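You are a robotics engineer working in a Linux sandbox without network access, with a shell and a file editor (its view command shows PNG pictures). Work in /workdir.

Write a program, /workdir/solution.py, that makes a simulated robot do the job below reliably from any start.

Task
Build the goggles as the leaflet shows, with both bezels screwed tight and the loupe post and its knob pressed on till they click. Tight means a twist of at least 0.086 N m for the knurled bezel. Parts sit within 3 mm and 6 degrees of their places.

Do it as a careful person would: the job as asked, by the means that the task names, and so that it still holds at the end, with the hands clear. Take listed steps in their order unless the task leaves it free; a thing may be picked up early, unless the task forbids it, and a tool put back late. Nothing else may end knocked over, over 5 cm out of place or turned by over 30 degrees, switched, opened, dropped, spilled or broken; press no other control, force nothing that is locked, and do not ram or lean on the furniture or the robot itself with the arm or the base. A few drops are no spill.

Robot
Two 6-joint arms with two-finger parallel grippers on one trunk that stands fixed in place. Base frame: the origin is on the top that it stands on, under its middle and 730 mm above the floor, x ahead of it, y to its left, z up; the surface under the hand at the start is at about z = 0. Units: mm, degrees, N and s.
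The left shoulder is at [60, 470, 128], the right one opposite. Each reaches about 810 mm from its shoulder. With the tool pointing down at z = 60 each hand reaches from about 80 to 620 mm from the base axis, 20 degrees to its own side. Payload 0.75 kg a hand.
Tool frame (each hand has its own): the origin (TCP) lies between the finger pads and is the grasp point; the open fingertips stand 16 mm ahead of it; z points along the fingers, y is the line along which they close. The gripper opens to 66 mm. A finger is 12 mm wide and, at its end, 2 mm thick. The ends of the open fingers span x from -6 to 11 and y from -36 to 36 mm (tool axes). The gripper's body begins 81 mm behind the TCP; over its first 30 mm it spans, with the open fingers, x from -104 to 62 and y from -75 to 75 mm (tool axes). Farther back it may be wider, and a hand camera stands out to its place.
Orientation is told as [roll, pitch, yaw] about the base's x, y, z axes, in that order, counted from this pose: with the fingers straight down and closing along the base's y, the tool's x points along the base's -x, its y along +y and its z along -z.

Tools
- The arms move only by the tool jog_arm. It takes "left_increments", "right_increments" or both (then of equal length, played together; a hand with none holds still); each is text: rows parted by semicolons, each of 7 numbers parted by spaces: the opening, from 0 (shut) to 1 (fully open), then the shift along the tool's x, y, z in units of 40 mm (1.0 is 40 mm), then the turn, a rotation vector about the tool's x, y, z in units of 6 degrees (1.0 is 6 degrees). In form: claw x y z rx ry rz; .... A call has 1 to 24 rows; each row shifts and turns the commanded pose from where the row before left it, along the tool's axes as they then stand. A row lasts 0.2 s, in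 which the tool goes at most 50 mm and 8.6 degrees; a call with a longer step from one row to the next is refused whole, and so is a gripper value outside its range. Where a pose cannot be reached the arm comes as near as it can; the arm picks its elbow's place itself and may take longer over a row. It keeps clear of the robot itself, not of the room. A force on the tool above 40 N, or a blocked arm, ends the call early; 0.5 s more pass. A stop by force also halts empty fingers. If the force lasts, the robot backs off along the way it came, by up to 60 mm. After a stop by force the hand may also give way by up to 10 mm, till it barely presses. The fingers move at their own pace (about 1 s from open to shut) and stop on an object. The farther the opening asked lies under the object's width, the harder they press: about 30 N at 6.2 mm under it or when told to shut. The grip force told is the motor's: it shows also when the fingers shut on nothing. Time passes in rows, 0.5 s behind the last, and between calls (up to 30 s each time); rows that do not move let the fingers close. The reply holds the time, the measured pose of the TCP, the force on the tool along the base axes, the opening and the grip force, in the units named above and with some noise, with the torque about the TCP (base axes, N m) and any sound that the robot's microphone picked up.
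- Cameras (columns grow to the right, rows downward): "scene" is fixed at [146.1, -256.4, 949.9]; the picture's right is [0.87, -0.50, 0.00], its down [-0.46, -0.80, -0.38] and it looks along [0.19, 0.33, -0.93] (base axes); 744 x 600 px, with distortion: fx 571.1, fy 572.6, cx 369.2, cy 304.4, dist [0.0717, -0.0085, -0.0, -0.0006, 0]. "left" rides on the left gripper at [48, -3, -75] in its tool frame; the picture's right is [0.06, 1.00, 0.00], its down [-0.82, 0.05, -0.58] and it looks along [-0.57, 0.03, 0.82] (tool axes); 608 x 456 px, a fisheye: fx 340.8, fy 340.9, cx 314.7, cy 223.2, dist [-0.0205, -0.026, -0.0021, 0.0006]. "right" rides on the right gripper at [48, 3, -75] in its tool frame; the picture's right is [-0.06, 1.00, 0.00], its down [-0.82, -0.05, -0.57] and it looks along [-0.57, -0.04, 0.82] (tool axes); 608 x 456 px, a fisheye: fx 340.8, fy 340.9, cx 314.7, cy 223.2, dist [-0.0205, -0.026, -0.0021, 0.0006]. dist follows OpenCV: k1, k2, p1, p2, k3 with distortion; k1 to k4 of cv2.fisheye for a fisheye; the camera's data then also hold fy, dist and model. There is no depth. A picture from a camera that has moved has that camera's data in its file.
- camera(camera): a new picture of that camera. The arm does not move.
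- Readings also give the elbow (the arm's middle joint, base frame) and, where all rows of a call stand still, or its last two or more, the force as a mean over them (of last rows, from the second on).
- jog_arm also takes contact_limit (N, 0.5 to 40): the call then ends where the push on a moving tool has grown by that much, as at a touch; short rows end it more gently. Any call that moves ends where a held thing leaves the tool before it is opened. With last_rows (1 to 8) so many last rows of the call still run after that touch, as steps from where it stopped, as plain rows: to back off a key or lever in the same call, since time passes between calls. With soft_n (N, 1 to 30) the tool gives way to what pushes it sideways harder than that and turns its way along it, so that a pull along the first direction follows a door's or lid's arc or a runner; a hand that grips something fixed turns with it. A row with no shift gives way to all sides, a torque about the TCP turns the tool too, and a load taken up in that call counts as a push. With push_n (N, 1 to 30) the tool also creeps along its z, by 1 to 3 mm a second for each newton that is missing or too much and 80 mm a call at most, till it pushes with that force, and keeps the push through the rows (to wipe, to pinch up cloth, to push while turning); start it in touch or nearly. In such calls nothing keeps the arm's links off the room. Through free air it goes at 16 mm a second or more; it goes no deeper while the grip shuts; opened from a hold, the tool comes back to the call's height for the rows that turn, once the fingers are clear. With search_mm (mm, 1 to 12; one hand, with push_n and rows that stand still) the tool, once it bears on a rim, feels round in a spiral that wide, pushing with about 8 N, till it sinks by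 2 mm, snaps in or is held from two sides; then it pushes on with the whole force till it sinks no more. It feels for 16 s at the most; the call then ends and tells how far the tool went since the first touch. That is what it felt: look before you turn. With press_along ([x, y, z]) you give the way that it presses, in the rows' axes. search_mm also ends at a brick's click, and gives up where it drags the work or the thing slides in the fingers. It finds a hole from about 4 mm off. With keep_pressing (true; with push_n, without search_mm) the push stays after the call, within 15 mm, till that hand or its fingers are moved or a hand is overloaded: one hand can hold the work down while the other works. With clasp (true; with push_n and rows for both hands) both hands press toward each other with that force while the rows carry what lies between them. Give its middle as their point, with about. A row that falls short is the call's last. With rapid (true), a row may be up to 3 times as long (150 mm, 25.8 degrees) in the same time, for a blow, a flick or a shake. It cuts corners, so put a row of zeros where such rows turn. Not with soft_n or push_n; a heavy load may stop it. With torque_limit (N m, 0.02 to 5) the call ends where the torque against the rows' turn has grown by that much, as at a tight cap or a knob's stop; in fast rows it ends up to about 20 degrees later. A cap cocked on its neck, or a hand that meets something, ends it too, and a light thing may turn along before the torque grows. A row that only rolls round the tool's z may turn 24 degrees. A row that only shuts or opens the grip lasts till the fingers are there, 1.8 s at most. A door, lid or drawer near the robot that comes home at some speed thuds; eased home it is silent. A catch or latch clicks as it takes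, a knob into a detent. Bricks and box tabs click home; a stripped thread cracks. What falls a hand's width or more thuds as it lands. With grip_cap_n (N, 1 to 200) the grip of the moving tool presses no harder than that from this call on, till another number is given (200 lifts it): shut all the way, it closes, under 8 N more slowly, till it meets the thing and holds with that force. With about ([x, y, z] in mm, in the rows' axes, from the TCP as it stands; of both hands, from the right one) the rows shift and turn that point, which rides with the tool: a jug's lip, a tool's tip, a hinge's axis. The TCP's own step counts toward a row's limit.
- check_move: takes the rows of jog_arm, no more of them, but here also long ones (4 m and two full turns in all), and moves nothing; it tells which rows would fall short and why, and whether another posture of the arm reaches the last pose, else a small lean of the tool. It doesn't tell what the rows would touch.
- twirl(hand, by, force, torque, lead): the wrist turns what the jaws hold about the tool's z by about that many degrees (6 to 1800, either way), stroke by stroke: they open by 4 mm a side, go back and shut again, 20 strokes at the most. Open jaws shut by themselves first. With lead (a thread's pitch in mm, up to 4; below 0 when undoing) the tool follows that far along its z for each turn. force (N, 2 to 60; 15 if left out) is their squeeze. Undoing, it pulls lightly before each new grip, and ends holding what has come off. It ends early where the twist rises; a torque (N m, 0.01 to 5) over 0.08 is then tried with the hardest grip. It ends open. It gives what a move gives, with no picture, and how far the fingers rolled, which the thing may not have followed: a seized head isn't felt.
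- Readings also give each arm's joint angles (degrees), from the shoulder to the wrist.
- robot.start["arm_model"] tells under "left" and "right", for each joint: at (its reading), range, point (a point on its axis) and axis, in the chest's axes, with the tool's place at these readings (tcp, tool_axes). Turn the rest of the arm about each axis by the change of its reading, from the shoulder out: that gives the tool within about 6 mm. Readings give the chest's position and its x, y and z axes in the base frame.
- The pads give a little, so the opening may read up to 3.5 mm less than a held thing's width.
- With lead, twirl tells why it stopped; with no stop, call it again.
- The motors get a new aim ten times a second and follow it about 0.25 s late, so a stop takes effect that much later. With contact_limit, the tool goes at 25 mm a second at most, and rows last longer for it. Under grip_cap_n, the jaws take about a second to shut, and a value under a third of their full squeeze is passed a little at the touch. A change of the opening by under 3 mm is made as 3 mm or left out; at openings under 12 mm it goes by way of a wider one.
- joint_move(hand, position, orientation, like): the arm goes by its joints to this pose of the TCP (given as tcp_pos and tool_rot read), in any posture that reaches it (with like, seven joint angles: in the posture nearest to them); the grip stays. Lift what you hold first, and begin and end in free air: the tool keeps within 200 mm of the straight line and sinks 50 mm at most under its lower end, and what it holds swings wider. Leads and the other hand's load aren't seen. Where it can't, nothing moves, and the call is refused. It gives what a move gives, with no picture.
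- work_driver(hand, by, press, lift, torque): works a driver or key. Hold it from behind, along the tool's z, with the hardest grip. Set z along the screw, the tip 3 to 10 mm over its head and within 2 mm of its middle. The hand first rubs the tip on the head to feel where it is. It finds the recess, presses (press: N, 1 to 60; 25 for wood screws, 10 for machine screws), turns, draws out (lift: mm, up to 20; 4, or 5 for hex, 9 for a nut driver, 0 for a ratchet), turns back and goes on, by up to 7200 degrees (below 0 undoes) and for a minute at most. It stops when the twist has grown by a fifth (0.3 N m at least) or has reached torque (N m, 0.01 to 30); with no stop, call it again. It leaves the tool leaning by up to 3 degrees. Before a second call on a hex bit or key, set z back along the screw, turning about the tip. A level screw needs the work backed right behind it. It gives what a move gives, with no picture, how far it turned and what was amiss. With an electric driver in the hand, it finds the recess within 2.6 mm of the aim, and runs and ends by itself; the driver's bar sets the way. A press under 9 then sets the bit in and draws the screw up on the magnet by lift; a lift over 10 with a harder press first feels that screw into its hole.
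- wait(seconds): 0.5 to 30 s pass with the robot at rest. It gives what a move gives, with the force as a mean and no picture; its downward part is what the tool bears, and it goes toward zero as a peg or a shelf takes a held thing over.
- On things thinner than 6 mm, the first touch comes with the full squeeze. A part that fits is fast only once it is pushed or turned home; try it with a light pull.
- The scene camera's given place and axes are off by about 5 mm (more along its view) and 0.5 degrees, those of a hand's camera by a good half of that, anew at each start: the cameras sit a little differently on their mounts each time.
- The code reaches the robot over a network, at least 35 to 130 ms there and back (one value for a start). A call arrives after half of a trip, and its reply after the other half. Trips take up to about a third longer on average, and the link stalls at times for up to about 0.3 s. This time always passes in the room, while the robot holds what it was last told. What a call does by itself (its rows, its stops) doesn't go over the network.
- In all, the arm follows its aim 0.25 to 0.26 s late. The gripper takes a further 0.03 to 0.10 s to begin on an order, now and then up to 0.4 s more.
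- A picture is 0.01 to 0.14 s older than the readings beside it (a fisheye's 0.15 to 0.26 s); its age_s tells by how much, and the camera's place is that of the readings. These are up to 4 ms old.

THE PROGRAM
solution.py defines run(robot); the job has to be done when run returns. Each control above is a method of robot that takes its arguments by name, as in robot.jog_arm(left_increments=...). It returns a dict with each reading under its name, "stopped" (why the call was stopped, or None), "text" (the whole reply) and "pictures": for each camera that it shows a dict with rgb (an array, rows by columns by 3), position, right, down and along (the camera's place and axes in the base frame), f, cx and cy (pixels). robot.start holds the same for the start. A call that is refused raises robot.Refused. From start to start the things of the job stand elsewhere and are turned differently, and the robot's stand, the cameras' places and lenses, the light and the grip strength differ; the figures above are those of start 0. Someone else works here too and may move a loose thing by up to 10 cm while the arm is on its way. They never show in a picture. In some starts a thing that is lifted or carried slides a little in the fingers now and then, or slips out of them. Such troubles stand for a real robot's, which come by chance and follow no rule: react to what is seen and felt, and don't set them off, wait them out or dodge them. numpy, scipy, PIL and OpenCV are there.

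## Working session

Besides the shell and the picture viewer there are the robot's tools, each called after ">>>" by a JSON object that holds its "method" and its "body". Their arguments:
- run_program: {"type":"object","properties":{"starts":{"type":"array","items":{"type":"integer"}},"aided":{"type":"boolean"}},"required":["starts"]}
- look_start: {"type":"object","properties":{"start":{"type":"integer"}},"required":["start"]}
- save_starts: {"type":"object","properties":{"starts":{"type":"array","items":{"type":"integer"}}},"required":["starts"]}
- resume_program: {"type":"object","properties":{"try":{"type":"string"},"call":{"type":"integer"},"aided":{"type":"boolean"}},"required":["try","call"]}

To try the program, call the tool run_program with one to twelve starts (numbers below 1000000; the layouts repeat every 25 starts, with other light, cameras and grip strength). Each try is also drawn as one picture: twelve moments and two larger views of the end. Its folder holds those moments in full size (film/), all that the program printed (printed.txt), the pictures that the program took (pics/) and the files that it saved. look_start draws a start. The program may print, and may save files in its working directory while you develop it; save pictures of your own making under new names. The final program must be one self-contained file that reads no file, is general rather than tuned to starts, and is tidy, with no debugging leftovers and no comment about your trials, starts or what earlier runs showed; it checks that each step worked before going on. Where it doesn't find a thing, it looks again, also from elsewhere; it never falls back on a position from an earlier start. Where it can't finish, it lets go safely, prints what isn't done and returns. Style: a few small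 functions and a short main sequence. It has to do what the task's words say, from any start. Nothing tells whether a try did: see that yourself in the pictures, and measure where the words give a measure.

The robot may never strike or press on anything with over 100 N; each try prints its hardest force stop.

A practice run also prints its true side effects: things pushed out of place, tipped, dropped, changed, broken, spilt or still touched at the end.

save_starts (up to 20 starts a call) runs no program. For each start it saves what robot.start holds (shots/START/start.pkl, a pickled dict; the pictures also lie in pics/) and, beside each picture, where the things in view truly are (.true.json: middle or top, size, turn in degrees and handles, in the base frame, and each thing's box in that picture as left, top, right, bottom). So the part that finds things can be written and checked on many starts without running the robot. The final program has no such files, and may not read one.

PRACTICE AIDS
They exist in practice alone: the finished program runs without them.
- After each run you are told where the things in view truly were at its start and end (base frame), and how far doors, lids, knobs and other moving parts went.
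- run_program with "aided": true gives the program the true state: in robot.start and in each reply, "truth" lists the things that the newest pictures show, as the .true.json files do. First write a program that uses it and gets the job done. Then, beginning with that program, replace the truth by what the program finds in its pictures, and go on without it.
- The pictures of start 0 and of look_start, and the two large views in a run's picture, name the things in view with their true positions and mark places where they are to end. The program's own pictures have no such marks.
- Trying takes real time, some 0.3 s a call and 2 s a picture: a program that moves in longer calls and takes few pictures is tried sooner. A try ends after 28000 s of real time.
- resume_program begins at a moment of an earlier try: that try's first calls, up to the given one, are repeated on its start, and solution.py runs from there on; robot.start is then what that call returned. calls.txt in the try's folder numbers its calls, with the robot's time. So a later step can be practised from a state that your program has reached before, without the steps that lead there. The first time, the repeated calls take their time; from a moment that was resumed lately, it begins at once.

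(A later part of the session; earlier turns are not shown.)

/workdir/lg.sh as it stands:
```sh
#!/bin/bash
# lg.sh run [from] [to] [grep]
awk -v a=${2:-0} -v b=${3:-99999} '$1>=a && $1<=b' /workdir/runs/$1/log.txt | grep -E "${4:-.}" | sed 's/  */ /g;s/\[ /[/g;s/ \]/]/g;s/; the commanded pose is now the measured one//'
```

>>> {"method": "run_program", "body": {"starts": [16,17,19,22,24,25,26,28,29,30,32,35]}}

```text
start 16: the program ran to its end; ended at 819 s after 709 calls; force stops 0; side effects: none; picture: runs/035_start16/film.png
truly, at the start (base frame, mm): goggle frame middle [325.0, 50.0, 27.0], turned -90.0 degrees; green lens middle [350.0, -165.0, 21.0], turned -90.0 degrees; orange lens middle [415.0, 220.0, 21.0], turned -90.0 degrees; copper cog fret middle [415.0, -110.0, 21.0], turned -90.0 degrees; silver cross fret middle [350.0, 265.0, 21.0], turned -90.0 degrees; large loupe middle [436.0, 65.0, 15.0], turned -70.0 degrees; small loupe middle [422.0, -184.0, 15.0], turned 144.0 degrees; knurled bezel middle [275.0, 225.0, 15.0], turned -90.0 degrees; knurled bezel middle [199.0, -104.0, 14.0], turned -2.0 degrees; loupe post middle [440.0, -35.0, 40.0], turned -90.0 degrees; copper knob middle [507.0, 150.0, 17.0], turned 16.0 degrees; beige project board middle [370.0, 50.0, 10.0], turned -90.0 degrees; goggles leaflet middle [641.0, 60.0, 133.0], turned -90.0 degrees
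truly, at the end (base frame, mm): goggle frame middle [326.0, 49.0, 27.0], turned -88.0 degrees; green lens middle [325.0, 88.0, 41.0], turned -71.0 degrees; orange lens middle [327.0, 10.0, 41.0], turned -112.0 degrees; copper cog fret middle [325.0, 88.0, 44.0], turned -83.0 degrees; silver cross fret middle [327.0, 10.0, 44.0], turned -88.0 degrees; large loupe middle [336.0, -4.0, 56.0], turned -59.0 degrees; small loupe middle [367.0, -10.0, 69.0], turned -135.0 degrees; knurled bezel middle [325.0, 88.0, 43.0], turned -111.0 degrees; knurled bezel middle [327.0, 10.0, 43.0], turned -110.0 degrees; loupe post middle [350.0, -27.0, 54.0], turned -82.0 degrees; copper knob middle [350.0, -27.0, 83.0], turned 29.0 degrees
The goggles are built.

start 17: the program ran to its end; ended at 1417 s after 1208 calls; force stops 0; side effects: none; picture: runs/035_start17/film.png
truly, at the start (base frame, mm): goggle frame middle [325.0, 50.0, 27.0], turned -90.0 degrees; green lens middle [350.0, -165.0, 21.0], turned -90.0 degrees; orange lens middle [415.0, 220.0, 21.0], turned -90.0 degrees; copper cog fret middle [415.0, -110.0, 21.0], turned -90.0 degrees; silver cross fret middle [350.0, 265.0, 21.0], turned -90.0 degrees; large loupe middle [436.0, 65.0, 15.0], turned -70.0 degrees; small loupe middle [505.0, 26.0, 15.0], turned 73.0 degrees; knurled bezel middle [216.0, 240.0, 15.0], turned -170.0 degrees; knurled bezel middle [183.0, -164.0, 11.0], turned 14.0 degrees; loupe post middle [440.0, -35.0, 40.0], turned -90.0 degrees; copper knob middle [502.0, 151.0, 17.0], turned -104.0 degrees; beige project board middle [370.0, 50.0, 10.0], turned -90.0 degrees; goggles leaflet middle [640.0, 50.0, 133.0], turned -90.0 degrees
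truly, at the end (base frame, mm): goggle frame middle [328.0, 52.0, 27.0], turned -90.0 degrees; green lens middle [328.0, 91.0, 41.0], turned -67.0 degrees; orange lens middle [328.0, 13.0, 41.0], turned -117.0 degrees; copper cog fret middle [329.0, 91.0, 44.0], turned -90.0 degrees; silver cross fret middle [329.0, 13.0, 44.0], turned -90.0 degrees; large loupe middle [337.0, -2.0, 56.0], turned -61.0 degrees; small loupe middle [367.0, -8.0, 69.0], turned -135.0 degrees; knurled bezel middle [329.0, 91.0, 43.0], turned 172.0 degrees; knurled bezel middle [328.0, 13.0, 43.0], turned -94.0 degrees; loupe post middle [350.0, -25.0, 54.0], turned -83.0 degrees; copper knob middle [350.0, -25.0, 83.0], turned -106.0 degrees
small loupe: the left arm cannot reach there
small loupe: the left arm cannot reach there
small loupe: the left arm cannot reach there
small loupe: the left arm cannot reach there
small loupe: the left arm cannot reach there
small loupe: the left arm cannot reach there
small loupe: the left arm cannot reach there
The goggles are built.

start 19: the program ran to its end; ended at 757 s after 684 calls; force stops 0; side effects: none; picture: runs/035_start19/film.png
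truly, at the start (base frame, mm): goggle frame middle [325.0, 50.0, 27.0], turned -90.0 degrees; green lens middle [350.0, -165.0, 21.0], turned -90.0 degrees; orange lens middle [415.0, 220.0, 21.0], turned -90.0 degrees; copper cog fret middle [415.0, -110.0, 21.0], turned -90.0 degrees; silver cross fret middle [350.0, 265.0, 21.0], turned -90.0 degrees; large loupe middle [436.0, 65.0, 15.0], turned -70.0 degrees; small loupe middle [427.0, 297.0, 15.0], turned 113.0 degrees; knurled bezel middle [224.0, 270.0, 15.0], turned 67.0 degrees; knurled bezel middle [270.0, -167.0, 15.0], turned 13.0 degrees; loupe post middle [440.0, -35.0, 40.0], turned -90.0 degrees; copper knob middle [423.0, -162.0, 17.0], turned -145.0 degrees; beige project board middle [370.0, 50.0, 10.0], turned -90.0 degrees; goggles leaflet middle [640.0, 50.0, 133.0], turned -90.0 degrees
truly, at the end (base frame, mm): goggle frame middle [324.0, 51.0, 27.0], turned -90.0 degrees; green lens middle [324.0, 90.0, 41.0], turned -80.0 degrees; orange lens middle [323.0, 12.0, 41.0], turned -116.0 degrees; copper cog fret middle [324.0, 90.0, 44.0], turned -91.0 degrees; silver cross fret middle [324.0, 12.0, 44.0], turned -90.0 degrees; large loupe middle [333.0, -3.0, 56.0], turned -61.0 degrees; small loupe middle [363.0, -8.0, 69.0], turned -134.0 degrees; knurled bezel middle [324.0, 90.0, 43.0], turned 43.0 degrees; knurled bezel middle [324.0, 12.0, 43.0], turned -4.0 degrees; loupe post middle [346.0, -26.0, 54.0], turned -83.0 degrees; copper knob middle [346.0, -26.0, 83.0], turned -122.0 degrees
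The goggles are built.

start 22: the program ran to its end; ended at 1205 s after 1090 calls; force stops 0; side effects: none; picture: runs/035_start22/film.png
truly, at the start (base frame, mm): goggle frame middle [325.0, 50.0, 27.0], turned -90.0 degrees; green lens middle [350.0, -165.0, 21.0], turned -90.0 degrees; orange lens middle [415.0, 220.0, 21.0], turned -90.0 degrees; copper cog fret middle [415.0, -110.0, 21.0], turned -90.0 degrees; silver cross fret middle [350.0, 265.0, 21.0], turned -90.0 degrees; large loupe middle [457.0, 41.0, 15.0], turned -171.0 degrees; small loupe middle [477.0, 141.0, 15.0], turned 91.0 degrees; knurled bezel middle [208.0, 241.0, 15.0], turned 159.0 degrees; knurled bezel middle [249.0, -166.0, 15.0], turned -179.0 degrees; loupe post middle [440.0, -35.0, 40.0], turned -90.0 degrees; copper knob middle [422.0, -177.0, 17.0], turned 5.0 degrees; beige project board middle [370.0, 50.0, 10.0], turned -90.0 degrees; goggles leaflet middle [640.0, 50.0, 133.0], turned -90.0 degrees
truly, at the end (base frame, mm): goggle frame middle [329.0, 50.0, 27.0], turned -89.0 degrees; green lens middle [329.0, 89.0, 41.0], turned -77.0 degrees; orange lens middle [330.0, 11.0, 41.0], turned -115.0 degrees; copper cog fret middle [329.0, 90.0, 44.0], turned -90.0 degrees; silver cross fret middle [330.0, 11.0, 44.0], turned -89.0 degrees; large loupe middle [340.0, -5.0, 71.0], turned -56.0 degrees; small loupe middle [478.0, 141.0, 15.0], turned 91.0 degrees; knurled bezel middle [329.0, 89.0, 43.0], turned 144.0 degrees; knurled bezel middle [330.0, 11.0, 43.0], turned 164.0 degrees; loupe post middle [352.0, -26.0, 54.0], turned -92.0 degrees; copper knob middle [422.0, -177.0, 17.0], turned 5.0 degrees
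large loupe: the left arm cannot reach there
large loupe: the right arm cannot get near there
large loupe: the right arm cannot get near there
large loupe: the right arm cannot get near there
large loupe: the right arm cannot get near there
large loupe: the right arm cannot get near there
large loupe: the right arm cannot get near there
large loupe: the right arm cannot get near there
Not done: large loupe, small loupe, knob

start 24: the program ran to its end; ended at 726 s after 636 calls; force stops 0; side effects: none; picture: runs/035_start24/film.png
truly, at the start (base frame, mm): goggle frame middle [325.0, 50.0, 27.0], turned -90.0 degrees; green lens middle [350.0, -165.0, 21.0], turned -90.0 degrees; orange lens middle [415.0, 220.0, 21.0], turned -90.0 degrees; copper cog fret middle [415.0, -110.0, 21.0], turned -90.0 degrees; silver cross fret middle [350.0, 265.0, 21.0], turned -90.0 degrees; large loupe middle [453.0, 105.0, 15.0], turned 142.0 degrees; small loupe middle [486.0, 208.0, 15.0], turned 77.0 degrees; knurled bezel middle [238.0, 242.0, 15.0], turned -155.0 degrees; knurled bezel middle [242.0, -94.0, 15.0], turned -8.0 degrees; loupe post middle [440.0, -35.0, 40.0], turned -90.0 degrees; copper knob middle [482.0, -196.0, 17.0], turned 10.0 degrees; beige project board middle [370.0, 50.0, 10.0], turned -90.0 degrees; goggles leaflet middle [640.0, 50.0, 133.0], turned -90.0 degrees
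truly, at the end (base frame, mm): goggle frame middle [325.0, 51.0, 27.0], turned -91.0 degrees; green lens middle [326.0, 90.0, 41.0], turned -79.0 degrees; orange lens middle [325.0, 12.0, 41.0], turned -116.0 degrees; copper cog fret middle [326.0, 90.0, 44.0], turned -92.0 degrees; silver cross fret middle [324.0, 12.0, 44.0], turned -91.0 degrees; large loupe middle [333.0, -3.0, 56.0], turned -62.0 degrees; small loupe middle [363.0, -9.0, 69.0], turned -135.0 degrees; knurled bezel middle [326.0, 90.0, 43.0], turned -173.0 degrees; knurled bezel middle [324.0, 12.0, 43.0], turned -26.0 degrees; loupe post middle [345.0, -26.0, 54.0], turned -82.0 degrees; copper knob middle [345.0, -26.0, 83.0], turned 21.0 degrees
The goggles are built.

start 25: the program ran to its end; ended at 787 s after 687 calls; force stops 0; side effects: none; picture: runs/035_start25/film.png
truly, at the start (base frame, mm): goggle frame middle [325.0, 50.0, 27.0], turned -90.0 degrees; green lens middle [350.0, -165.0, 21.0], turned -90.0 degrees; orange lens middle [415.0, 220.0, 21.0], turned -90.0 degrees; copper cog fret middle [415.0, -110.0, 21.0], turned -90.0 degrees; silver cross fret middle [350.0, 265.0, 21.0], turned -90.0 degrees; large loupe middle [436.0, 65.0, 15.0], turned -70.0 degrees; small loupe middle [484.0, 271.0, 15.0], turned -150.0 degrees; knurled bezel middle [193.0, 255.0, 12.0], turned -153.0 degrees; knurled bezel middle [209.0, -144.0, 15.0], turned 116.0 degrees; loupe post middle [440.0, -35.0, 40.0], turned -90.0 degrees; copper knob middle [452.0, -202.0, 17.0], turned 168.0 degrees; beige project board middle [370.0, 50.0, 10.0], turned -90.0 degrees; goggles leaflet middle [646.0, 50.0, 133.0], turned -89.0 degrees
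truly, at the end (base frame, mm): goggle frame middle [327.0, 51.0, 27.0], turned -90.0 degrees; green lens middle [327.0, 90.0, 41.0], turned -68.0 degrees; orange lens middle [328.0, 12.0, 41.0], turned -115.0 degrees; copper cog fret middle [327.0, 90.0, 44.0], turned -96.0 degrees; silver cross fret middle [328.0, 12.0, 44.0], turned -89.0 degrees; large loupe middle [336.0, -2.0, 56.0], turned -60.0 degrees; small loupe middle [367.0, -8.0, 69.0], turned -134.0 degrees; knurled bezel middle [327.0, 90.0, 43.0], turned 139.0 degrees; knurled bezel middle [327.0, 12.0, 43.0], turned 101.0 degrees; loupe post middle [349.0, -25.0, 54.0], turned -82.0 degrees; copper knob middle [349.0, -25.0, 83.0], turned -168.0 degrees
cog fret: stopped in row 1 (left hand): the held thing left the tool; the commanded pose is now the measured one
The goggles are built.

start 26: the program ran to its end; ended at 908 s after 806 calls; force stops 0; side effects: none; picture: runs/035_start26/film.png
truly, at the start (base frame, mm): goggle frame middle [325.0, 50.0, 27.0], turned -90.0 degrees; green lens middle [350.0, -165.0, 21.0], turned -90.0 degrees; orange lens middle [415.0, 220.0, 21.0], turned -90.0 degrees; copper cog fret middle [415.0, -110.0, 21.0], turned -90.0 degrees; silver cross fret middle [350.0, 265.0, 21.0], turned -90.0 degrees; large loupe middle [436.0, 65.0, 15.0], turned -70.0 degrees; small loupe middle [444.0, 292.0, 15.0], turned 11.0 degrees; knurled bezel middle [77.0, 150.0, 6.0], turned -73.0 degrees; knurled bezel middle [259.0, -207.0, 15.0], turned 50.0 degrees; loupe post middle [440.0, -35.0, 40.0], turned -90.0 degrees; copper knob middle [211.0, -118.0, 17.0], turned -135.0 degrees; beige project board middle [370.0, 50.0, 10.0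], turned -90.0 degrees; goggles leaflet middle [642.0, 69.0, 133.0], turned -90.0 degrees
truly, at the end (base frame, mm): goggle frame middle [325.0, 50.0, 27.0], turned -91.0 degrees; green lens middle [326.0, 89.0, 41.0], turned -77.0 degrees; orange lens middle [324.0, 11.0, 41.0], turned -95.0 degrees; copper cog fret middle [326.0, 89.0, 44.0], turned -91.0 degrees; silver cross fret middle [324.0, 11.0, 44.0], turned -91.0 degrees; large loupe middle [333.0, -4.0, 56.0], turned -63.0 degrees; small loupe middle [362.0, -10.0, 69.0], turned -134.0 degrees; knurled bezel middle [326.0, 89.0, 43.0], turned -52.0 degrees; knurled bezel middle [324.0, 11.0, 43.0], turned 32.0 degrees; loupe post middle [345.0, -27.0, 54.0], turned -88.0 degrees; copper knob middle [345.0, -27.0, 83.0], turned -151.0 degrees
orange lens: stopped in row 5 (left hand): the held thing left the tool; the commanded pose is now the measured one
loupe post: it is not well between the fingers
The goggles are built.

start 28: the program ran to its end; ended at 794 s after 700 calls; force stops 0; side effects: none; picture: runs/035_start28/film.png
truly, at the start (base frame, mm): goggle frame middle [325.0, 33.0, 27.0], turned -90.0 degrees; green lens middle [350.0, -182.0, 21.0], turned -90.0 degrees; orange lens middle [415.0, 203.0, 21.0], turned -90.0 degrees; copper cog fret middle [415.0, -127.0, 21.0], turned -90.0 degrees; silver cross fret middle [350.0, 248.0, 21.0], turned -90.0 degrees; large loupe middle [449.0, 49.0, 15.0], turned -74.0 degrees; small loupe middle [331.0, 322.0, 15.0], turned -77.0 degrees; knurled bezel middle [250.0, 250.0, 15.0], turned 171.0 degrees; knurled bezel middle [130.0, -92.0, 6.0], turned 135.0 degrees; loupe post middle [440.0, -52.0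, 40.0], turned -90.0 degrees; copper knob middle [244.0, -211.0, 17.0], turned -10.0 degrees; beige project board middle [370.0, 33.0, 10.0], turned -90.0 degrees; goggles leaflet middle [648.0, 30.0, 133.0], turned -89.0 degrees
truly, at the end (base frame, mm): goggle frame middle [324.0, 34.0, 27.0], turned -90.0 degrees; green lens middle [324.0, 73.0, 41.0], turned -79.0 degrees; orange lens middle [324.0, -5.0, 41.0], turned -115.0 degrees; copper cog fret middle [324.0, 73.0, 44.0], turned -91.0 degrees; silver cross fret middle [324.0, -5.0, 44.0], turned -91.0 degrees; large loupe middle [332.0, -20.0, 57.0], turned -59.0 degrees; small loupe middle [363.0, -26.0, 69.0], turned -135.0 degrees; knurled bezel middle [324.0, 73.0, 43.0], turned 158.0 degrees; knurled bezel middle [324.0, -5.0, 43.0], turned 134.0 degrees; loupe post middle [346.0, -43.0, 54.0], turned -83.0 degrees; copper knob middle [346.0, -43.0, 83.0], turned -10.0 degrees
The goggles are built.

start 29: the program ran to its end; ended at 786 s after 720 calls; force stops 0; side effects: none; picture: runs/035_start29/film.png
truly, at the start (base frame, mm): goggle frame middle [325.0, 50.0, 27.0], turned -90.0 degrees; green lens middle [350.0, -165.0, 21.0], turned -90.0 degrees; orange lens middle [415.0, 220.0, 21.0], turned -90.0 degrees; copper cog fret middle [415.0, -110.0, 21.0], turned -90.0 degrees; silver cross fret middle [350.0, 265.0, 21.0], turned -90.0 degrees; large loupe middle [436.0, 65.0, 15.0], turned -70.0 degrees; small loupe middle [510.0, 184.0, 15.0], turned -101.0 degrees; knurled bezel middle [196.0, 249.0, 13.0], turned -38.0 degrees; knurled bezel middle [203.0, -181.0, 15.0], turned -42.0 degrees; loupe post middle [440.0, -35.0, 40.0], turned -90.0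 degrees; copper knob middle [302.0, -230.0, 17.0], turned -104.0 degrees; beige project board middle [370.0, 50.0, 10.0], turned -90.0 degrees; goggles leaflet middle [644.0, 109.0, 133.0], turned -91.0 degrees
truly, at the end (base frame, mm): goggle frame middle [325.0, 50.0, 27.0], turned -92.0 degrees; green lens middle [325.0, 89.0, 41.0], turned -82.0 degrees; orange lens middle [323.0, 11.0, 41.0], turned -116.0 degrees; copper cog fret middle [326.0, 89.0, 44.0], turned -92.0 degrees; silver cross fret middle [324.0, 11.0, 44.0], turned -92.0 degrees; large loupe middle [331.0, -4.0, 56.0], turned -61.0 degrees; small loupe middle [362.0, -10.0, 69.0], turned -135.0 degrees; knurled bezel middle [326.0, 89.0, 43.0], turned -90.0 degrees; knurled bezel middle [323.0, 11.0, 43.0], turned -144.0 degrees; loupe post middle [344.0, -27.0, 54.0], turned -87.0 degrees; copper knob middle [344.0, -27.0, 83.0], turned -98.0 degrees
The goggles are built.

start 30: the program ran to its end; ended at 711 s after 616 calls; force stops 0; side effects: none; picture: runs/035_start30/film.png
truly, at the start (base frame, mm): goggle frame middle [325.0, 50.0, 27.0], turned -90.0 degrees; green lens middle [350.0, -165.0, 21.0], turned -90.0 degrees; orange lens middle [415.0, 220.0, 21.0], turned -90.0 degrees; copper cog fret middle [415.0, -110.0, 21.0], turned -90.0 degrees; silver cross fret middle [350.0, 265.0, 21.0], turned -90.0 degrees; large loupe middle [436.0, 65.0, 15.0], turned -70.0 degrees; small loupe middle [473.0, 191.0, 15.0], turned 102.0 degrees; knurled bezel middle [192.0, 248.0, 12.0], turned 109.0 degrees; knurled bezel middle [182.0, -125.0, 11.0], turned 104.0 degrees; loupe post middle [440.0, -35.0, 40.0], turned -90.0 degrees; copper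 knob middle [488.0, 37.0, 17.0], turned 97.0 degrees; beige project board middle [370.0, 50.0, 10.0], turned -90.0 degrees; goggles leaflet middle [640.0, 50.0, 133.0], turned -90.0 degrees
truly, at the end (base frame, mm): goggle frame middle [325.0, 50.0, 27.0], turned -90.0 degrees; green lens middle [325.0, 89.0, 41.0], turned -79.0 degrees; orange lens middle [373.0, 104.0, 33.0], turned -68.0 degrees; copper cog fret middle [415.0, -110.0, 21.0], turned -90.0 degrees; silver cross fret middle [350.0, 265.0, 21.0], turned -90.0 degrees; large loupe middle [436.0, 65.0, 15.0], turned -70.0 degrees; small loupe middle [473.0, 191.0, 15.0], turned 102.0 degrees; knurled bezel middle [192.0, 248.0, 12.0], turned 109.0 degrees; knurled bezel middle [182.0, -125.0, 11.0], turned 104.0 degrees; loupe post middle [440.0, -35.0, 40.0], turned -90.0 degrees; copper knob middle [488.0, 37.0, 17.0], turned 97.0 degrees
orange lens: stopped in row 9 (left hand): the held thing left the tool; the commanded pose is now the measured one
orange lens: the right arm cannot get near there
orange lens: the right arm cannot get near there
orange lens: the right arm cannot get near there
orange lens: the right arm cannot get near there
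orange lens: the right arm cannot get near there
orange lens: the right arm cannot get near there
orange lens: the right arm cannot get near there
Not done: orange lens, cog fret, cross fret, left bezel, right bezel, loupe post, large loupe, small loupe, knob

start 32: the program ran to its end; ended at 1041 s after 917 calls; force stops 0; side effects: none; picture: runs/035_start32/film.png
truly, at the start (base frame, mm): goggle frame middle [325.0, 50.0, 27.0], turned -90.0 degrees; green lens middle [350.0, -165.0, 21.0], turned -90.0 degrees; orange lens middle [415.0, 220.0, 21.0], turned -90.0 degrees; copper cog fret middle [415.0, -110.0, 21.0], turned -90.0 degrees; silver cross fret middle [350.0, 265.0, 21.0], turned -90.0 degrees; large loupe middle [447.0, 50.0, 15.0], turned 55.0 degrees; small loupe middle [495.0, 222.0, 15.0], turned 165.0 degrees; knurled bezel middle [100.0, 117.0, 6.0], turned -21.0 degrees; knurled bezel middle [242.0, -172.0, 15.0], turned 119.0 degrees; loupe post middle [440.0, -35.0, 40.0], turned -90.0 degrees; copper knob middle [505.0, 136.0, 17.0], turned -154.0 degrees; beige project board middle [370.0, 50.0, 10.0], turned -90.0 degrees; goggles leaflet middle [640.0, 50.0, 133.0], turned -90.0 degrees
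truly, at the end (base frame, mm): goggle frame middle [327.0, 51.0, 27.0], turned -92.0 degrees; green lens middle [329.0, 89.0, 41.0], turned -86.0 degrees; orange lens middle [325.0, 11.0, 41.0], turned -119.0 degrees; copper cog fret middle [329.0, 89.0, 44.0], turned -100.0 degrees; silver cross fret middle [326.0, 11.0, 44.0], turned -92.0 degrees; large loupe middle [334.0, -4.0, 56.0], turned -63.0 degrees; small loupe middle [364.0, -11.0, 69.0], turned -138.0 degrees; knurled bezel middle [329.0, 90.0, 43.0], turned -3.0 degrees; knurled bezel middle [325.0, 12.0, 43.0], turned 96.0 degrees; loupe post middle [346.0, -27.0, 54.0], turned -84.0 degrees; copper knob middle [346.0, -27.0, 83.0], turned 152.0 degrees
left bezel: the left bezel is not where it was
right bezel: stopped in row 7 (right hand): the held thing left the tool; the commanded pose is now the measured one
The goggles are built.

start 35: the program ran to its end; ended at 735 s after 625 calls; force stops 0; side effects: none; picture: runs/035_start35/film.png
truly, at the start (base frame, mm): goggle frame middle [325.0, 50.0, 27.0], turned -90.0 degrees; green lens middle [350.0, -165.0, 21.0], turned -90.0 degrees; orange lens middle [415.0, 220.0, 21.0], turned -90.0 degrees; copper cog fret middle [415.0, -110.0, 21.0], turned -90.0 degrees; silver cross fret middle [350.0, 265.0, 21.0], turned -90.0 degrees; large loupe middle [436.0, 65.0, 15.0], turned -70.0 degrees; small loupe middle [332.0, 357.0, 15.0], turned -105.0 degrees; knurled bezel middle [242.0, 266.0, 15.0], turned 136.0 degrees; knurled bezel middle [482.0, -198.0, 15.0], turned -99.0 degrees; loupe post middle [440.0, -35.0, 40.0], turned -90.0 degrees; copper knob middle [495.0, -40.0, 17.0], turned 54.0 degrees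; beige project board middle [370.0, 50.0, 10.0], turned -90.0 degrees; goggles leaflet middle [640.0, 50.0, 133.0], turned -90.0 degrees
truly, at the end (base frame, mm): goggle frame middle [326.0, 51.0, 27.0], turned -91.0 degrees; green lens middle [327.0, 90.0, 41.0], turned -71.0 degrees; orange lens middle [325.0, 12.0, 41.0], turned -117.0 degrees; copper cog fret middle [327.0, 89.0, 44.0], turned -85.0 degrees; silver cross fret middle [325.0, 11.0, 44.0], turned -92.0 degrees; large loupe middle [334.0, -3.0, 56.0], turned -62.0 degrees; small loupe middle [364.0, -10.0, 69.0], turned -136.0 degrees; knurled bezel middle [327.0, 90.0, 43.0], turned 109.0 degrees; knurled bezel middle [325.0, 12.0, 43.0], turned -91.0 degrees; loupe post middle [346.0, -27.0, 54.0], turned -84.0 degrees; copper knob middle [346.0, -27.0, 83.0], turned 65.0 degrees
The goggles are built.
```

```bash
cd /workdir; for s in 16 25 32 35; do echo "--- $s"; ./lg.sh 035_start$s 0 9999 'TROUBLE|LOST|LOCATE|PINCH|INSPECT (green|cog|left)|stroke|roll|== 5' | awk '/== 5/{exit}1' | cut -c1-170; done
```

```text
--- 16
91 INSPECT green lens 0.78 [0.23 -0.65 0.74 0.] [0.2 -0.1 -0.65 -0.35 -0.66]
176 INSPECT cog fret 0.8 [1.19 0.48 2.31 5.93] [0.97 0.69 0.48 1.13 -2.02]
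176 PINCH (np.float64(0.0), np.float64(78.0), 36.8) 124.63 60 46.4
212 INSPECT cog fret 0.77 [0.68 -0.51 1.22 5.45] [-0.15 -0.66 -0.51 -0.45 -1.13]
302 INSPECT left bezel 0.7 [0.27 3.61 1.03 0.] [-0.14 -0.23 3.61 0.06 -1.02]
321 roll 200 went -199.38 Mz -0.03 0.0 w 57.7 F 0.5
322 stroke False
326 roll 200 went -199.61 Mz 0.01 0.01 w 58.0 F -0.1
327 stroke False
331 roll 200 went -199.3 Mz -0.03 0.03 w 58.5 F -0.8
332 stroke False
333 roll 200 went -145.45 Mz -0.02 -0.13 w 57.7 F -0.1
337 roll 3 went -0.48 Mz -0.02 0.37 w 57.4 F 0.1
338 stroke True
348 INSPECT left bezel 0.65 [0.36 0.65 0.89 0.] [-0.21 -0.29 0.65 -0.71 -0.53]
--- 25
85 INSPECT green lens 0.84 [0.25 -0.78 0.64 0.] [-0.17 -0.19 -0.78 -0.63 -0.12]
166 INSPECT cog fret 0.77 [1.54 1.03 3.28 -0.26] [-0.09 -1.53 1.03 -3.25 0.4]
166 PINCH (np.float64(0.0), np.float64(78.0), 36.8) -4.49 60 46.4
186 INSPECT cog fret 0.79 [1.54 2.17 3.09 -0.2] [-0.05 -1.54 2.17 -2.85 -1.18]
186 PINCH (np.float64(0.0), np.float64(78.0), 36.8) 4.34 60 46.4
203 TROUBLE lib.Trouble: stopped in row 1 (left hand): the held thing left the tool
297 INSPECT left bezel 0.69 [0.23 4.09 0.89 0.] [0.08 -0.22 4.09 0.43 0.78]
314 roll 200 went -198.93 Mz -0.03 0.05 w 58.7 F 3.1
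315 stroke False
316 roll 200 went -199.24 Mz 0.0 0.0 w 58.0 F 0.0
317 stroke False
320 roll 200 went -199.48 Mz 0.02 0.01 w 57.6 F 0.4
321 stroke False
322 roll 200 went -141.15 Mz 0.02 -0.12 w 57.6 F 0.4
326 roll 3 went -0.29 Mz 0.0 0.33 w 57.2 F -0.3
327 stroke True
337 INSPECT left bezel 0.63 [0.49 0.96 0.49 0.] [-0.02 -0.49 0.96 0.22 0.44]
--- 32
119 INSPECT green lens 0.83 [0.47 0.18 1.06 0.] [0.08 -0.46 0.18 0. 1.06]
229 INSPECT cog fret 0.77 [2.39 1.88 3.25 -7.89] [2.17 0.98 1.88 -0.37 -3.41]
229 PINCH (np.float64(0.0), np.float64(78.0), 36.8) 114.6 60 46.4
251 INSPECT cog fret 0.78 [2.03 1.88 3.28 -8.12] [1.77 0.98 1.88 -0.72 -3.38]
251 PINCH (np.float64(0.0), np.float64(78.0), 36.8) 117.04 60 46.4
270 INSPECT cog fret 0.75 [1.61 2.25 2.63 -8.07] [1.37 0.84 2.25 0.65 -2.7]
270 PINCH (np.float64(0.0), np.float64(78.0), 36.8) 124.64 60 46.4
295 INSPECT cog fret 0.8 [0.12 0.84 1.57 -7.8] [0.12 -0.02 0.84 -0.96 -1.34]
355 LOST left bezel 0.06
355 TROUBLE lib.Trouble: the left bezel is not where it was
361 LOCATE left bezel
450 INSPECT left bezel 0.72 [0.15 3.73 0.17 0.] [0. -0.15 3.73 0. 0.17]
466 roll 200 went -199.82 Mz 0.02 0.05 w 58.0 F 2.2
467 stroke False
471 roll 200 went -199.53 Mz -0.02 0.0 w 58.4 F -0.8
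472 stroke False
476 roll 200 went -199.55 Mz -0.01 0.06 w 58.7 F 3.3
477 stroke False
483 roll 200 went -148.54 Mz 0.0 -0.18 w 57.7 F 0.1
487 roll 3 went -0.19 Mz 0.02 0.38 w 57.3 F 0.1
488 stroke True
498 INSPECT left bezel 0.73 [0.15 0.57 0.08 0.] [-0.15 -0.03 0.57 0.03 -0.08]
--- 35
86 INSPECT green lens 0.75 [0.23 -0.46 0.67 0.] [-0.17 -0.15 -0.46 -0.47 0.48]
171 INSPECT cog fret 0.72 [0.06 -0.23 1.39 5.86] [-0.03 -0.05 -0.23 1.29 -0.53]
250 INSPECT left bezel 0.71 [0.33 4.57 0.9 0.] [-0.01 0.33 4.57 0.57 0.7]
267 roll 200 went -199.12 Mz -0.02 0.04 w 57.6 F 0.2
268 stroke False
269 roll 200 went -199.12 Mz 0.02 0.0 w 58.0 F 0.5
270 stroke False
274 roll 200 went -199.3 Mz -0.03 0.03 w 58.4 F 0.1
275 stroke False
280 roll 200 went -152.01 Mz -0.06 -0.12 w 58.4 F -1.2
284 roll 3 went -1.15 Mz 0.02 0.3 w 57.6 F -0.8
285 stroke True
295 INSPECT left bezel 0.66 [0.11 1.11 0.73 0.] [0.09 0.06 1.11 -0.72 -0.12]
```

```bash
cd /workdir; for s in 16 25 32 35 19; do echo "--- $s"; ./lg.sh 035_start$s 0 9999 | awk '/== 2/{p=1}/== 3/{exit}p' | cut -c1-150 | head -34; done
```

```text
--- 16
142 == 2 cog fret t=698
142 plan cog fret ('right', 'tilt 14', 'yaws 60 60') 1s
142 plan cog fret ('right', 'tilt 14', 'yaws 60 60') 1s
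149 see cog fret 0.75 moved [-0.68 0.18 0.22 -0.05 -0.01 0.06] own [-0.03 -0.05 0. -0.56 -0.14]
151 settle 1 [-0.05 -0.5 0.37] ang [0.01 0.07 -0.15] F 1.1
153 see cog fret 0.74 moved [-0.05 -0.21 0.06 -0.05 0.01 0.02] own [-0.05 -0.29 0.52 -0.61 0.1]
156 settle 3 [-0.33 -0.15 0.77] ang [0.27 -0.28 -0.22] F 0.8
160 inhand 0.56 w 46.2 [0.2 2.04 0.61 -0.29 0.35 -1.49] at [3.42 0.03 16.62]
165 inhand 0.57 w 46.2 [-0. -0.07 0.01 0.01 0.05 -0.9] at [3.48 -0.01 16.6]
165 see frame 0.7 moved [-1.41 -0.26 0.11 0.03 -0.02 -0.51] own [-0.17 -0.12 0.83 -0.3 -0.07]
167 settle 1 [0.41 -0.12 1.14] ang [0.13 0.51 0.33] F -1.0
176 see frame 0.69 moved [0. 0.03 -0.01 0.07 0.07 0.2] own [-0.11 -0.03 0.58 0.33 0.44]
176 see frame 0.67 moved [0.57 0.23 -0.07 0.04 -0.01 0.1] own [0.33 0.12 -0.27 0.27 0.02]
176 INSPECT cog fret 0.8 [1.19 0.48 2.31 5.93] [0.97 0.69 0.48 1.13 -2.02]
176 PINCH (np.float64(0.0), np.float64(78.0), 36.8) 124.63 60 46.4
183 see frame 0.74 moved [1.28 -0.18 -0.13 0.02 -0.02 0.06] own [-0.05 0.07 -0.3 0.6 0.17]
203 settle 19 [-0.28 -0.29 0.01] ang [0.02 -0.11 -0.22] F 0.4
212 see frame 0.74 moved [-0.17 0.19 0.1 -0.03 -0.03 0.06] own [0. 0.03 0.04 0.4 0.02]
212 see frame 0.75 moved [0.34 -0.32 -0.02 -0.04 0.02 0.04] own [0.38 -0.15 0.09 -0.31 0.18]
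212 INSPECT cog fret 0.77 [0.68 -0.51 1.22 5.45] [-0.15 -0.66 -0.51 -0.45 -1.13]
212 DONE cog fret
--- 25
126 == 2 cog fret t=698
126 plan cog fret ('right', 'tilt 14', 'yaws 60 60') 0s
126 plan cog fret ('right', 'tilt 14', 'yaws 60 60') 1s
133 see cog fret 0.75 moved [-0.93 -0.15 0.24 -0.08 -0.01 0.17] own [-0.03 -0.04 0.17 -0.5 -0.02]
134 settle 0 [0.09 0.16 1.1] ang [-0.13 0.11 0.18] F 2.0
136 see cog fret 0.72 moved [-0.03 -0.18 0.09 -0.04 0.01 -0.] own [-0.03 -0.18 0.62 -0.49 0.16]
140 settle 4 [-0.13 -0.58 0.85] ang [0.16 -0.44 0.2] F 1.7
144 inhand 0.67 w 46.1 [0.94 0.08 0.03 0.01 -0.02 -0.] at [5.04 -0.07 16.68]
149 inhand 0.68 w 46.1 [-0.05 -0.01 0.02 -0.02 -0.04 0.21] at [5.08 -0.03 16.64]
149 see frame 0.73 moved [-0.11 -0.94 -0.03 -0.01 0.02 -0.2] own [-0.1 -0.05 0.28 -0.24 -0.09]
157 settle 7 [0.24 -0.41 0.5] ang [0.05 0.16 0.17] F -1.2
166 see frame 0.79 moved [0.17 0.34 -0.07 0. 0.06 -0.03] own [-0.13 -0.05 0.08 -0.19 0.26]
166 see frame 0.77 moved [0.36 0.04 -0.04 -0.02 -0.05 0.21] own [0.79 -0.24 0.31 -0.55 -0.67]
166 INSPECT cog fret 0.77 [1.54 1.03 3.28 -0.26] [-0.09 -1.53 1.03 -3.25 0.4]
166 PINCH (np.float64(0.0), np.float64(78.0), 36.8) -4.49 60 46.4
173 see frame 0.73 moved [-0.11 0.24 0.1 0.1 0.05 0.13] own [-0.02 -0.02 0.04 0.21 0.23]
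177 settle 3 [0.2 0.09 -0.33] ang [0.18 -0.04 0.2] F 1.5
186 see frame 0.75 moved [0.53 -0.04 -0.03 -0.05 -0.03 0.09] own [-0.01 -0.01 -0.01 0.02 0.04]
186 see frame 0.73 moved [-0.22 0.04 0.06 -0. 0.01 -0.09] own [-0.25 -0.01 0.24 0.03 0.08]
186 INSPECT cog fret 0.79 [1.54 2.17 3.09 -0.2] [-0.05 -1.54 2.17 -2.85 -1.18]
186 PINCH (np.float64(0.0), np.float64(78.0), 36.8) 4.34 60 46.4
192 see frame 0.73 moved [0.14 0.14 -0.12 -0.04 -0.04 -0.07] own [0.04 -0.04 -0.14 -0.18 -0.13]
202 settle 9 [0.1 -0.26 -0.46] ang [0.07 -0.23 -0.34] F -0.6
203 ! left stopped in row 1 (left hand): the held thing left the tool None []
203 TROUBLE lib.Trouble: stopped in row 1 (left hand): the held thing left the tool
209 DONE cog fret
--- 32
168 == 2 cog fret t=762
168 plan cog fret ('right', 'tilt 20', 'yaws 48 48') 1s
168 plan cog fret ('right', 'tilt 20', 'yaws 48 48') 1s
175 see cog fret 0.73 moved [-0.02 0.67 0.07 -0.06 -0.03 0.05] own [-0.05 -0.04 0.16 -0.51 -0.12]
177 settle 1 [0.44 -0.32 0.24] ang [0. 0.3 0.16] F 1.6
179 see cog fret 0.72 moved [-0.06 0.09 0.02 -0.04 0.01 -0.02] own [-0.1 0.11 0.24 -0.37 0.08]
184 settle 5 [-0.53 -0.04 0.34] ang [-0.03 -0.85 0.07] F 2.1
188 inhand 0.66 w 46.6 [0.48 -0.09 -0.02 -0.07 0.01 0.03] at [6.34 0.1 16.01]
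193 inhand 0.65 w 46.6 [-0.14 -0.12 0.01 -0.03 0.01 0.1] at [6.51 0.13 15.94]
193 see frame 0.65 moved [-0.46 -0.09 0.2 -0.03 0.08 -0.22] own [-0.12 0.01 0.3 -0.02 0.37]
220 settle 26 [0.3 -0.57 0.53] ang [0.25 0.14 0.18] F -0.7
229 see frame 0.69 moved [0.23 0.25 -0.04 0.05 -0.01 0.23] own [-0.01 0.06 0.01 0.34 0.33]
229 see frame 0.69 moved [0.11 -0.17 -0.06 -0.03 0.02 0.01] own [-0.07 -0.14 -0.31 -0.18 0.21]
229 INSPECT cog fret 0.77 [2.39 1.88 3.25 -7.89] [2.17 0.98 1.88 -0.37 -3.41]
229 PINCH (np.float64(0.0), np.float64(78.0), 36.8) 114.6 60 46.4
236 see frame 0.79 moved [0.36 -0.15 0.05 -0.05 -0.07 -0.03] own [-0.02 -0.01 0.01 -0.07 0.05]
242 settle 5 [-0.25 -0.21 -0.51] ang [0.01 -0.25 0.] F 1.7
251 see frame 0.75 moved [-0.22 0.17 -0.03 0.03 0.02 0.02] own [-0.03 -0.02 -0.09 0.07 0.15]
251 see frame 0.78 moved [0.02 0.02 -0.06 0. -0.01 0.06] own [0.03 0.06 -0.24 0.04 -0.03]
251 INSPECT cog fret 0.78 [2.03 1.88 3.28 -8.12] [1.77 0.98 1.88 -0.72 -3.38]
251 PINCH (np.float64(0.0), np.float64(78.0), 36.8) 117.04 60 46.4
257 see frame 0.77 moved [0.1 -0.3 0.03 -0.02 -0.02 -0.02] own [0.02 -0.01 -0.12 -0. -0.04]
261 settle 3 [-0.3 0.13 0.07] ang [0.09 0.04 0.13] F 1.7
270 see frame 0.75 moved [0.18 0.08 0.03 -0. 0.01 0.02] own [-0.01 -0.01 -0.04 -0.02 0.05]
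270 see frame 0.77 moved [-0.03 0.13 -0.06 -0.01 0.01 0.05] own [-0.04 0.13 -0.25 -0.04 0.08]
270 INSPECT cog fret 0.75 [1.61 2.25 2.63 -8.07] [1.37 0.84 2.25 0.65 -2.7]
270 PINCH (np.float64(0.0), np.float64(78.0), 36.8) 124.64 60 46.4
276 see frame 0.76 moved [-0.32 0.07 0.01 0.02 -0.02 -0.05] own [0.02 -0.02 -0.18 0.02 -0.01]
286 settle 9 [0.46 -0.15 -0.6] ang [-0. -0.22 0.02] F -0.7
295 see frame 0.77 moved [0.12 -0.01 0.08 0.03 -0.04 0.06] own [0.07 0.01 -0.03 0.13 -0.22]
295 see frame 0.78 moved [0.11 0.01 -0.07 -0.02 -0.01 0.04] own [0.15 0. -0.27 -0.1 -0.04]
295 INSPECT cog fret 0.8 [0.12 0.84 1.57 -7.8] [0.12 -0.02 0.84 -0.96 -1.34]
295 DONE cog fret
--- 35
131 == 2 cog fret t=649
131 plan cog fret ('right', 'tilt 20', 'yaws 60 61') 0s
131 plan cog fret ('right', 'tilt 20', 'yaws 60 61') 0s
138 see cog fret 0.73 moved [-0.1 0.59 0.27 -0.02 0. 0.27] own [-0.03 -0.09 0.34 -0.52 -0.13]
140 settle 1 [0.22 -0.71 0.45] ang [0.28 0.28 0.12] F 1.4
142 see cog fret 0.68 moved [-0.01 -0.18 0.1 -0.03 -0. -0.02] own [-0. -0.21 0.6 -0.38 0.01]
146 settle 4 [-0.38 -0. 0.11] ang [0.27 -0.77 -0.11] F 1.9
150 inhand 0.56 w 46.0 [0.7 1.93 -0.03 0.12 0.54 -2.07] at [3.85 -0.01 17.24]
155 inhand 0.6 w 46.0 [0.02 -0.08 0. -0.01 0.05 -0.11] at [3.9 -0.06 17.22]
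155 see frame 0.63 moved [-0.91 -0.2 0.08 -0. -0.05 -0.29] own [0.01 0.04 0.03 0.09 0.07]
162 settle 6 [-0.12 -0.11 -0.47] ang [0.1 -0.12 0.14] F 0.4
171 see frame 0.77 moved [-0.19 0.28 0.06 0. 0.03 0.06] own [-0.11 -0.03 0.33 0.04 0.24]
171 see frame 0.75 moved [0.6 -0.07 -0.07 0.03 -0.04 0.21] own [0.48 -0.25 -0.23 0.11 -0.28]
171 INSPECT cog fret 0.72 [0.06 -0.23 1.39 5.86] [-0.03 -0.05 -0.23 1.29 -0.53]
171 DONE cog fret
--- 19
138 == 2 cog fret t=672
138 plan cog fret ('right', 'tilt 20', 'yaws 48 48') 1s
138 plan cog fret ('right', 'tilt 20', 'yaws 48 48') 1s
145 see cog fret 0.72 moved [-0.49 0.47 0.3 -0.02 0.02 -0.21] own [-0.06 -0.07 0.29 -0.33 0.26]
146 settle 0 [0.29 0.83 1.38] ang [-0.02 0.39 -0.4] F 2.5
148 see cog fret 0.7 moved [-0.13 -0.17 0.08 -0.05 -0.02 0.03] own [-0.18 -0.14 0.56 -0.51 -0.15]
152 settle 4 [-0.5 0.42 -0.44] ang [-0.04 -0.73 -0.29] F 1.7
156 inhand 0.64 w 46.7 [-0.51 0.32 0.03 0. -0.02 -0.45] at [5.85 0. 15.83]
161 inhand 0.64 w 46.6 [-0.16 -0. 0.03 0.01 -0.01 0.12] at [5.94 0.12 15.77]
161 see frame 0.64 moved [-0.59 0.59 0.19 0.06 0.04 -0.22] own [0.04 0.07 -0.11 0.23 0.24]
170 settle 8 [0.36 0.08 0.18] ang [-0.28 -0.48 0.22] F 2.7
179 see frame 0.73 moved [0.01 -0.21 -0.01 0.02 0. 0.1] own [0.12 0.13 -0.3 0.48 0.29]
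179 see frame 0.74 moved [0.13 -0.27 -0.11 -0.04 0.03 -0.01] own [-0.16 -0.22 -0.67 -0.15 0.33]
179 INSPECT cog fret 0.76 [0.29 -0.37 0.68 -0.29] [0.1 0.27 -0.37 -0.68 -0.03]
179 DONE cog fret
```

```bash
cd /workdir; ./lg.sh 035_start17 0 9999 | awk '/== 8/{p=1}/== 9/{exit}p' | grep -v 'see frame' | cut -c1-150 | head -60; echo; ./lg.sh 035_start22 0 9999 | awk '/== 7/{p=1}p' | cut -c1-150 | head -60
```

```text
521 == 8 small loupe t=1936
521 plan small loupe None 0s
521 plan small loupe ('left', 'tilt 14', 'yaws -12 141') 0s
527 see small loupe 0.79 moved [0.8 -0.21 0.21 0.08 0.01 1.05] own [0.1 0.09 0.98 -0.13 0.16]
529 settle 1 [0.1 0.1 -1.43] ang [0.02 0.14 0.17] F -0.2
531 see small loupe 0.76 moved [-0.1 -0.1 0.17 -0. 0.01 0.05] own [0.09 -0.05 0.71 -0.05 0.1]
536 settle 4 [-0.41 0.08 -0.73] ang [0.31 -0.04 0.16] F 1.0
540 inhand 0.76 w 12.6 [-1.14 -0.8 0.06 -0.01 0.21 -0.09] at [3.43 -0.2 16.09]
541 TROUBLE lib.Trouble: the left arm cannot reach there
546 LOCATE small loupe
596 found [499.34 6.07 9.1] 0.09 7
596 plan small loupe None 0s
596 plan small loupe ('left', 'tilt 14', 'yaws -82 69') 0s
601 see small loupe 0.78 moved [-0.13 0.89 0.05 0.08 0.11 0.5] own [-0. 0.01 0.4 -0.04 0.64]
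603 settle 1 [-0.32 0.19 -0.79] ang [0.27 0.23 0.02] F -2.0
605 see small loupe 0.8 moved [-0.42 -0.17 0.11 -0.01 0.08 -0.07] own [-0.03 -0.07 0.39 -0.09 0.55]
608 settle 2 [0.53 0.35 0.91] ang [-0.08 0.01 -0.11] F -2.4
612 inhand 0.81 w 12.6 [-0.15 -0.75 0.01 -0.02 0.11 -0.27] at [4.87 -0. 17.68]
613 TROUBLE lib.Trouble: the left arm cannot reach there
618 LOCATE small loupe
669 found [497.96 6.47 9.11] 0.08 7
669 plan small loupe None 0s
669 plan small loupe ('left', 'tilt 14', 'yaws -82 69') 0s
674 see small loupe 0.78 moved [-0.19 0.39 0.06 0.06 0.09 0.38] own [0.04 0.05 0.49 -0.19 0.57]
676 settle 1 [-0.65 -0.36 -1.91] ang [0.2 0.34 0.03] F -1.6
678 see small loupe 0.78 moved [-0.3 -0.14 0.14 -0.01 0.09 -0.08] own [0.13 -0.03 0.49 -0.04 0.69]
682 settle 3 [0.25 -0.48 1.07] ang [-0.17 -0.26 0.2] F -1.7
686 inhand 0.81 w 12.6 [0.08 -0.79 0. -0.03 0.1 -0.41] at [5.56 -0.01 17.67]
687 TROUBLE lib.Trouble: the left arm cannot reach there
692 LOCATE small loupe
742 found [497.66 10.1 9.01] 0.09 7
742 plan small loupe None 0s
742 plan small loupe ('left', 'tilt 14', 'yaws -0 153') 0s
747 see small loupe 0.82 moved [0.96 0.05 0.08 0.08 0. 1.19] own [-0.02 0.02 0.23 -0.15 0.06]
748 settle 0 [-0.03 0.71 0.06] ang [-0.28 0.14 0.18] F -0.2
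750 see small loupe 0.79 moved [0.07 -0.01 0.06 -0.01 -0. 0.07] own [0.04 -0.01 0.22 -0.16 -0.06]
753 settle 2 [-0.11 0.02 -0.54] ang [0.15 -0.13 -0.11] F -1.2
757 inhand 0.77 w 12.9 [-0.21 -0.16 0.04 -0. 0.1 0.05] at [4.72 -0.05 16.07]
758 TROUBLE lib.Trouble: the left arm cannot reach there
763 LOCATE small loupe
813 found [496.37 11.92 9.13] 0.1 8
813 plan small loupe None 0s
813 plan small loupe ('left', 'tilt 14', 'yaws 0 153') 0s
818 see small loupe 0.81 moved [1.09 0.19 -0.05 0.08 -0.04 1.35] own [-0.02 -0.01 0.16 -0.26 -0.15]
820 settle 1 [0.18 0.75 -1.89] ang [-0.12 0.35 -0.02] F -1.9
822 see small loupe 0.79 moved [0.07 -0.16 0.09 -0.01 0. 0.06] own [0.03 -0.14 0.32 -0.13 0.04]
829 settle 6 [-0.07 -0.14 -0.7] ang [0.26 -0.23 -0.13] F 1.0
833 inhand 0.77 w 12.9 [-0.15 -0.12 0. 0. 0.02 -0.14] at [4.35 -0.03 16.04]
834 TROUBLE lib.Trouble: the left arm cannot reach there
840 LOCATE small loupe
890 found [493.67 14.93 9.09] 0.07 7
890 plan small loupe None 0s
890 plan small loupe ('left', 'tilt 14', 'yaws 1 153') 0s
895 see small loupe 0.81 moved [1.13 0.24 -0. 0.04 0.04 1.09] own [-0.02 -0. 0.18 -0.16 -0.17]
897 settle 1 [-0.62 -0.12 -0.84] ang [-0.23 0.15 -0.12] F -0.6
899 see small loupe 0.78 moved [0.03 0.1 0.11 0.01 -0.02 0.06] own [-0.08 0.08 0.38 0.01 -0.19]
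901 settle 1 [-0.6 0.28 -0.61] ang [-0.01 0.05 -0.15] F 1.7
905 inhand 0.77 w 12.9 [1.28 -0.24 1.3 0.05 0.1 0.66] at [4.57 -0.02 17.31]
906 TROUBLE lib.Trouble: the left arm cannot reach there
911 LOCATE small loupe

476 == 7 large loupe t=1765
476 plan large loupe ('left', 'tilt 7', 'yaws -135 -24') 0s
476 plan large loupe ('left', 'tilt 7', 'yaws -135 -24') 0s
483 see large loupe 0.73 moved [0.26 -0.18 0.1 -0.01 -0.12 -0.48] own [-0.02 -0.05 0.49 0.08 0.1]
484 settle 0 [0.07 0.16 0.29] ang [0.29 -0.11 0.06] F 0.1
486 see large loupe 0.73 moved [-0.07 0.07 0.07 0.01 -0. 0.02] own [-0.06 0.03 0.28 0.1 0.01]
489 settle 2 [0.24 0.5 0.97] ang [-0.2 0. -0.07] F -0.2
493 inhand 0.66 w 13.0 [0.09 -0.17 -0.01 -0.05 -0.02 0.13] at [3.78 0.06 17.11]
498 inhand 0.8 w 13.0 [-0.01 -0.02 0.03 0.03 0.09 -0.22] at [3.8 0.05 17.08]
498 see frame 0.61 moved [-0.24 0.15 0.21 -0.08 -0.06 0.19] own [-0.06 0.11 -0.23 0.24 0.26]
509 lower False 10 [0.45 -0.1 -1.25] ang [0.02 -0.4 0.13] F 6.2
516 inhand 0.78 w 13.0 [-0.01 0. 0.03 0.02 0.06 0.04] at [3.8 0.06 17.05]
516 see frame 0.61 moved [-0.09 0.07 0.06 0.02 -0. 0.02] own [-0.05 0.04 -0. 0.24 0.21]
537 lower False 20 [-0.28 -0.63 1.52] ang [0.17 -0.28 0.04] F 0.5
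544 inhand 0.8 w 13.0 [0.02 0.01 0.01 0.02 0.04 0.03] at [3.78 0.06 17.05]
544 see frame 0.6 moved [0.04 -0.31 -0. -0.03 -0.01 -0.01] own [-0.04 0. 0.08 0.06 0.11]
565 lower False 20 [0.04 -1.32 3.31] ang [0.4 -0.25 -0.08] F 2.2
571 inhand 0.81 w 13.0 [-0. 0.01 0.01 0.01 0.02 0.03] at [3.77 0.07 17.04]
571 see frame 0.6 moved [-0.1 0.22 -0.04 0.02 -0.01 0.01] own [-0. 0.07 -0.14 0.21 0.09]
581 lower False 9 [0.4 -0.23 -1.42] ang [0.42 -0.44 0.07] F 7.6
585 TROUBLE lib.Trouble: the left arm cannot reach there
591 LOCATE large loupe
657 TROUBLE lib.Trouble: the right arm cannot get near there
663 LOCATE large loupe
728 TROUBLE lib.Trouble: the right arm cannot get near there
734 LOCATE large loupe
799 TROUBLE lib.Trouble: the right arm cannot get near there
805 LOCATE large loupe
870 TROUBLE lib.Trouble: the right arm cannot get near there
876 LOCATE large loupe
941 TROUBLE lib.Trouble: the right arm cannot get near there
947 LOCATE large loupe
1012 TROUBLE lib.Trouble: the right arm cannot get near there
1018 LOCATE large loupe
1083 TROUBLE lib.Trouble: the right arm cannot get near there
1089 FAILED large loupe
1090 END t=2859
```

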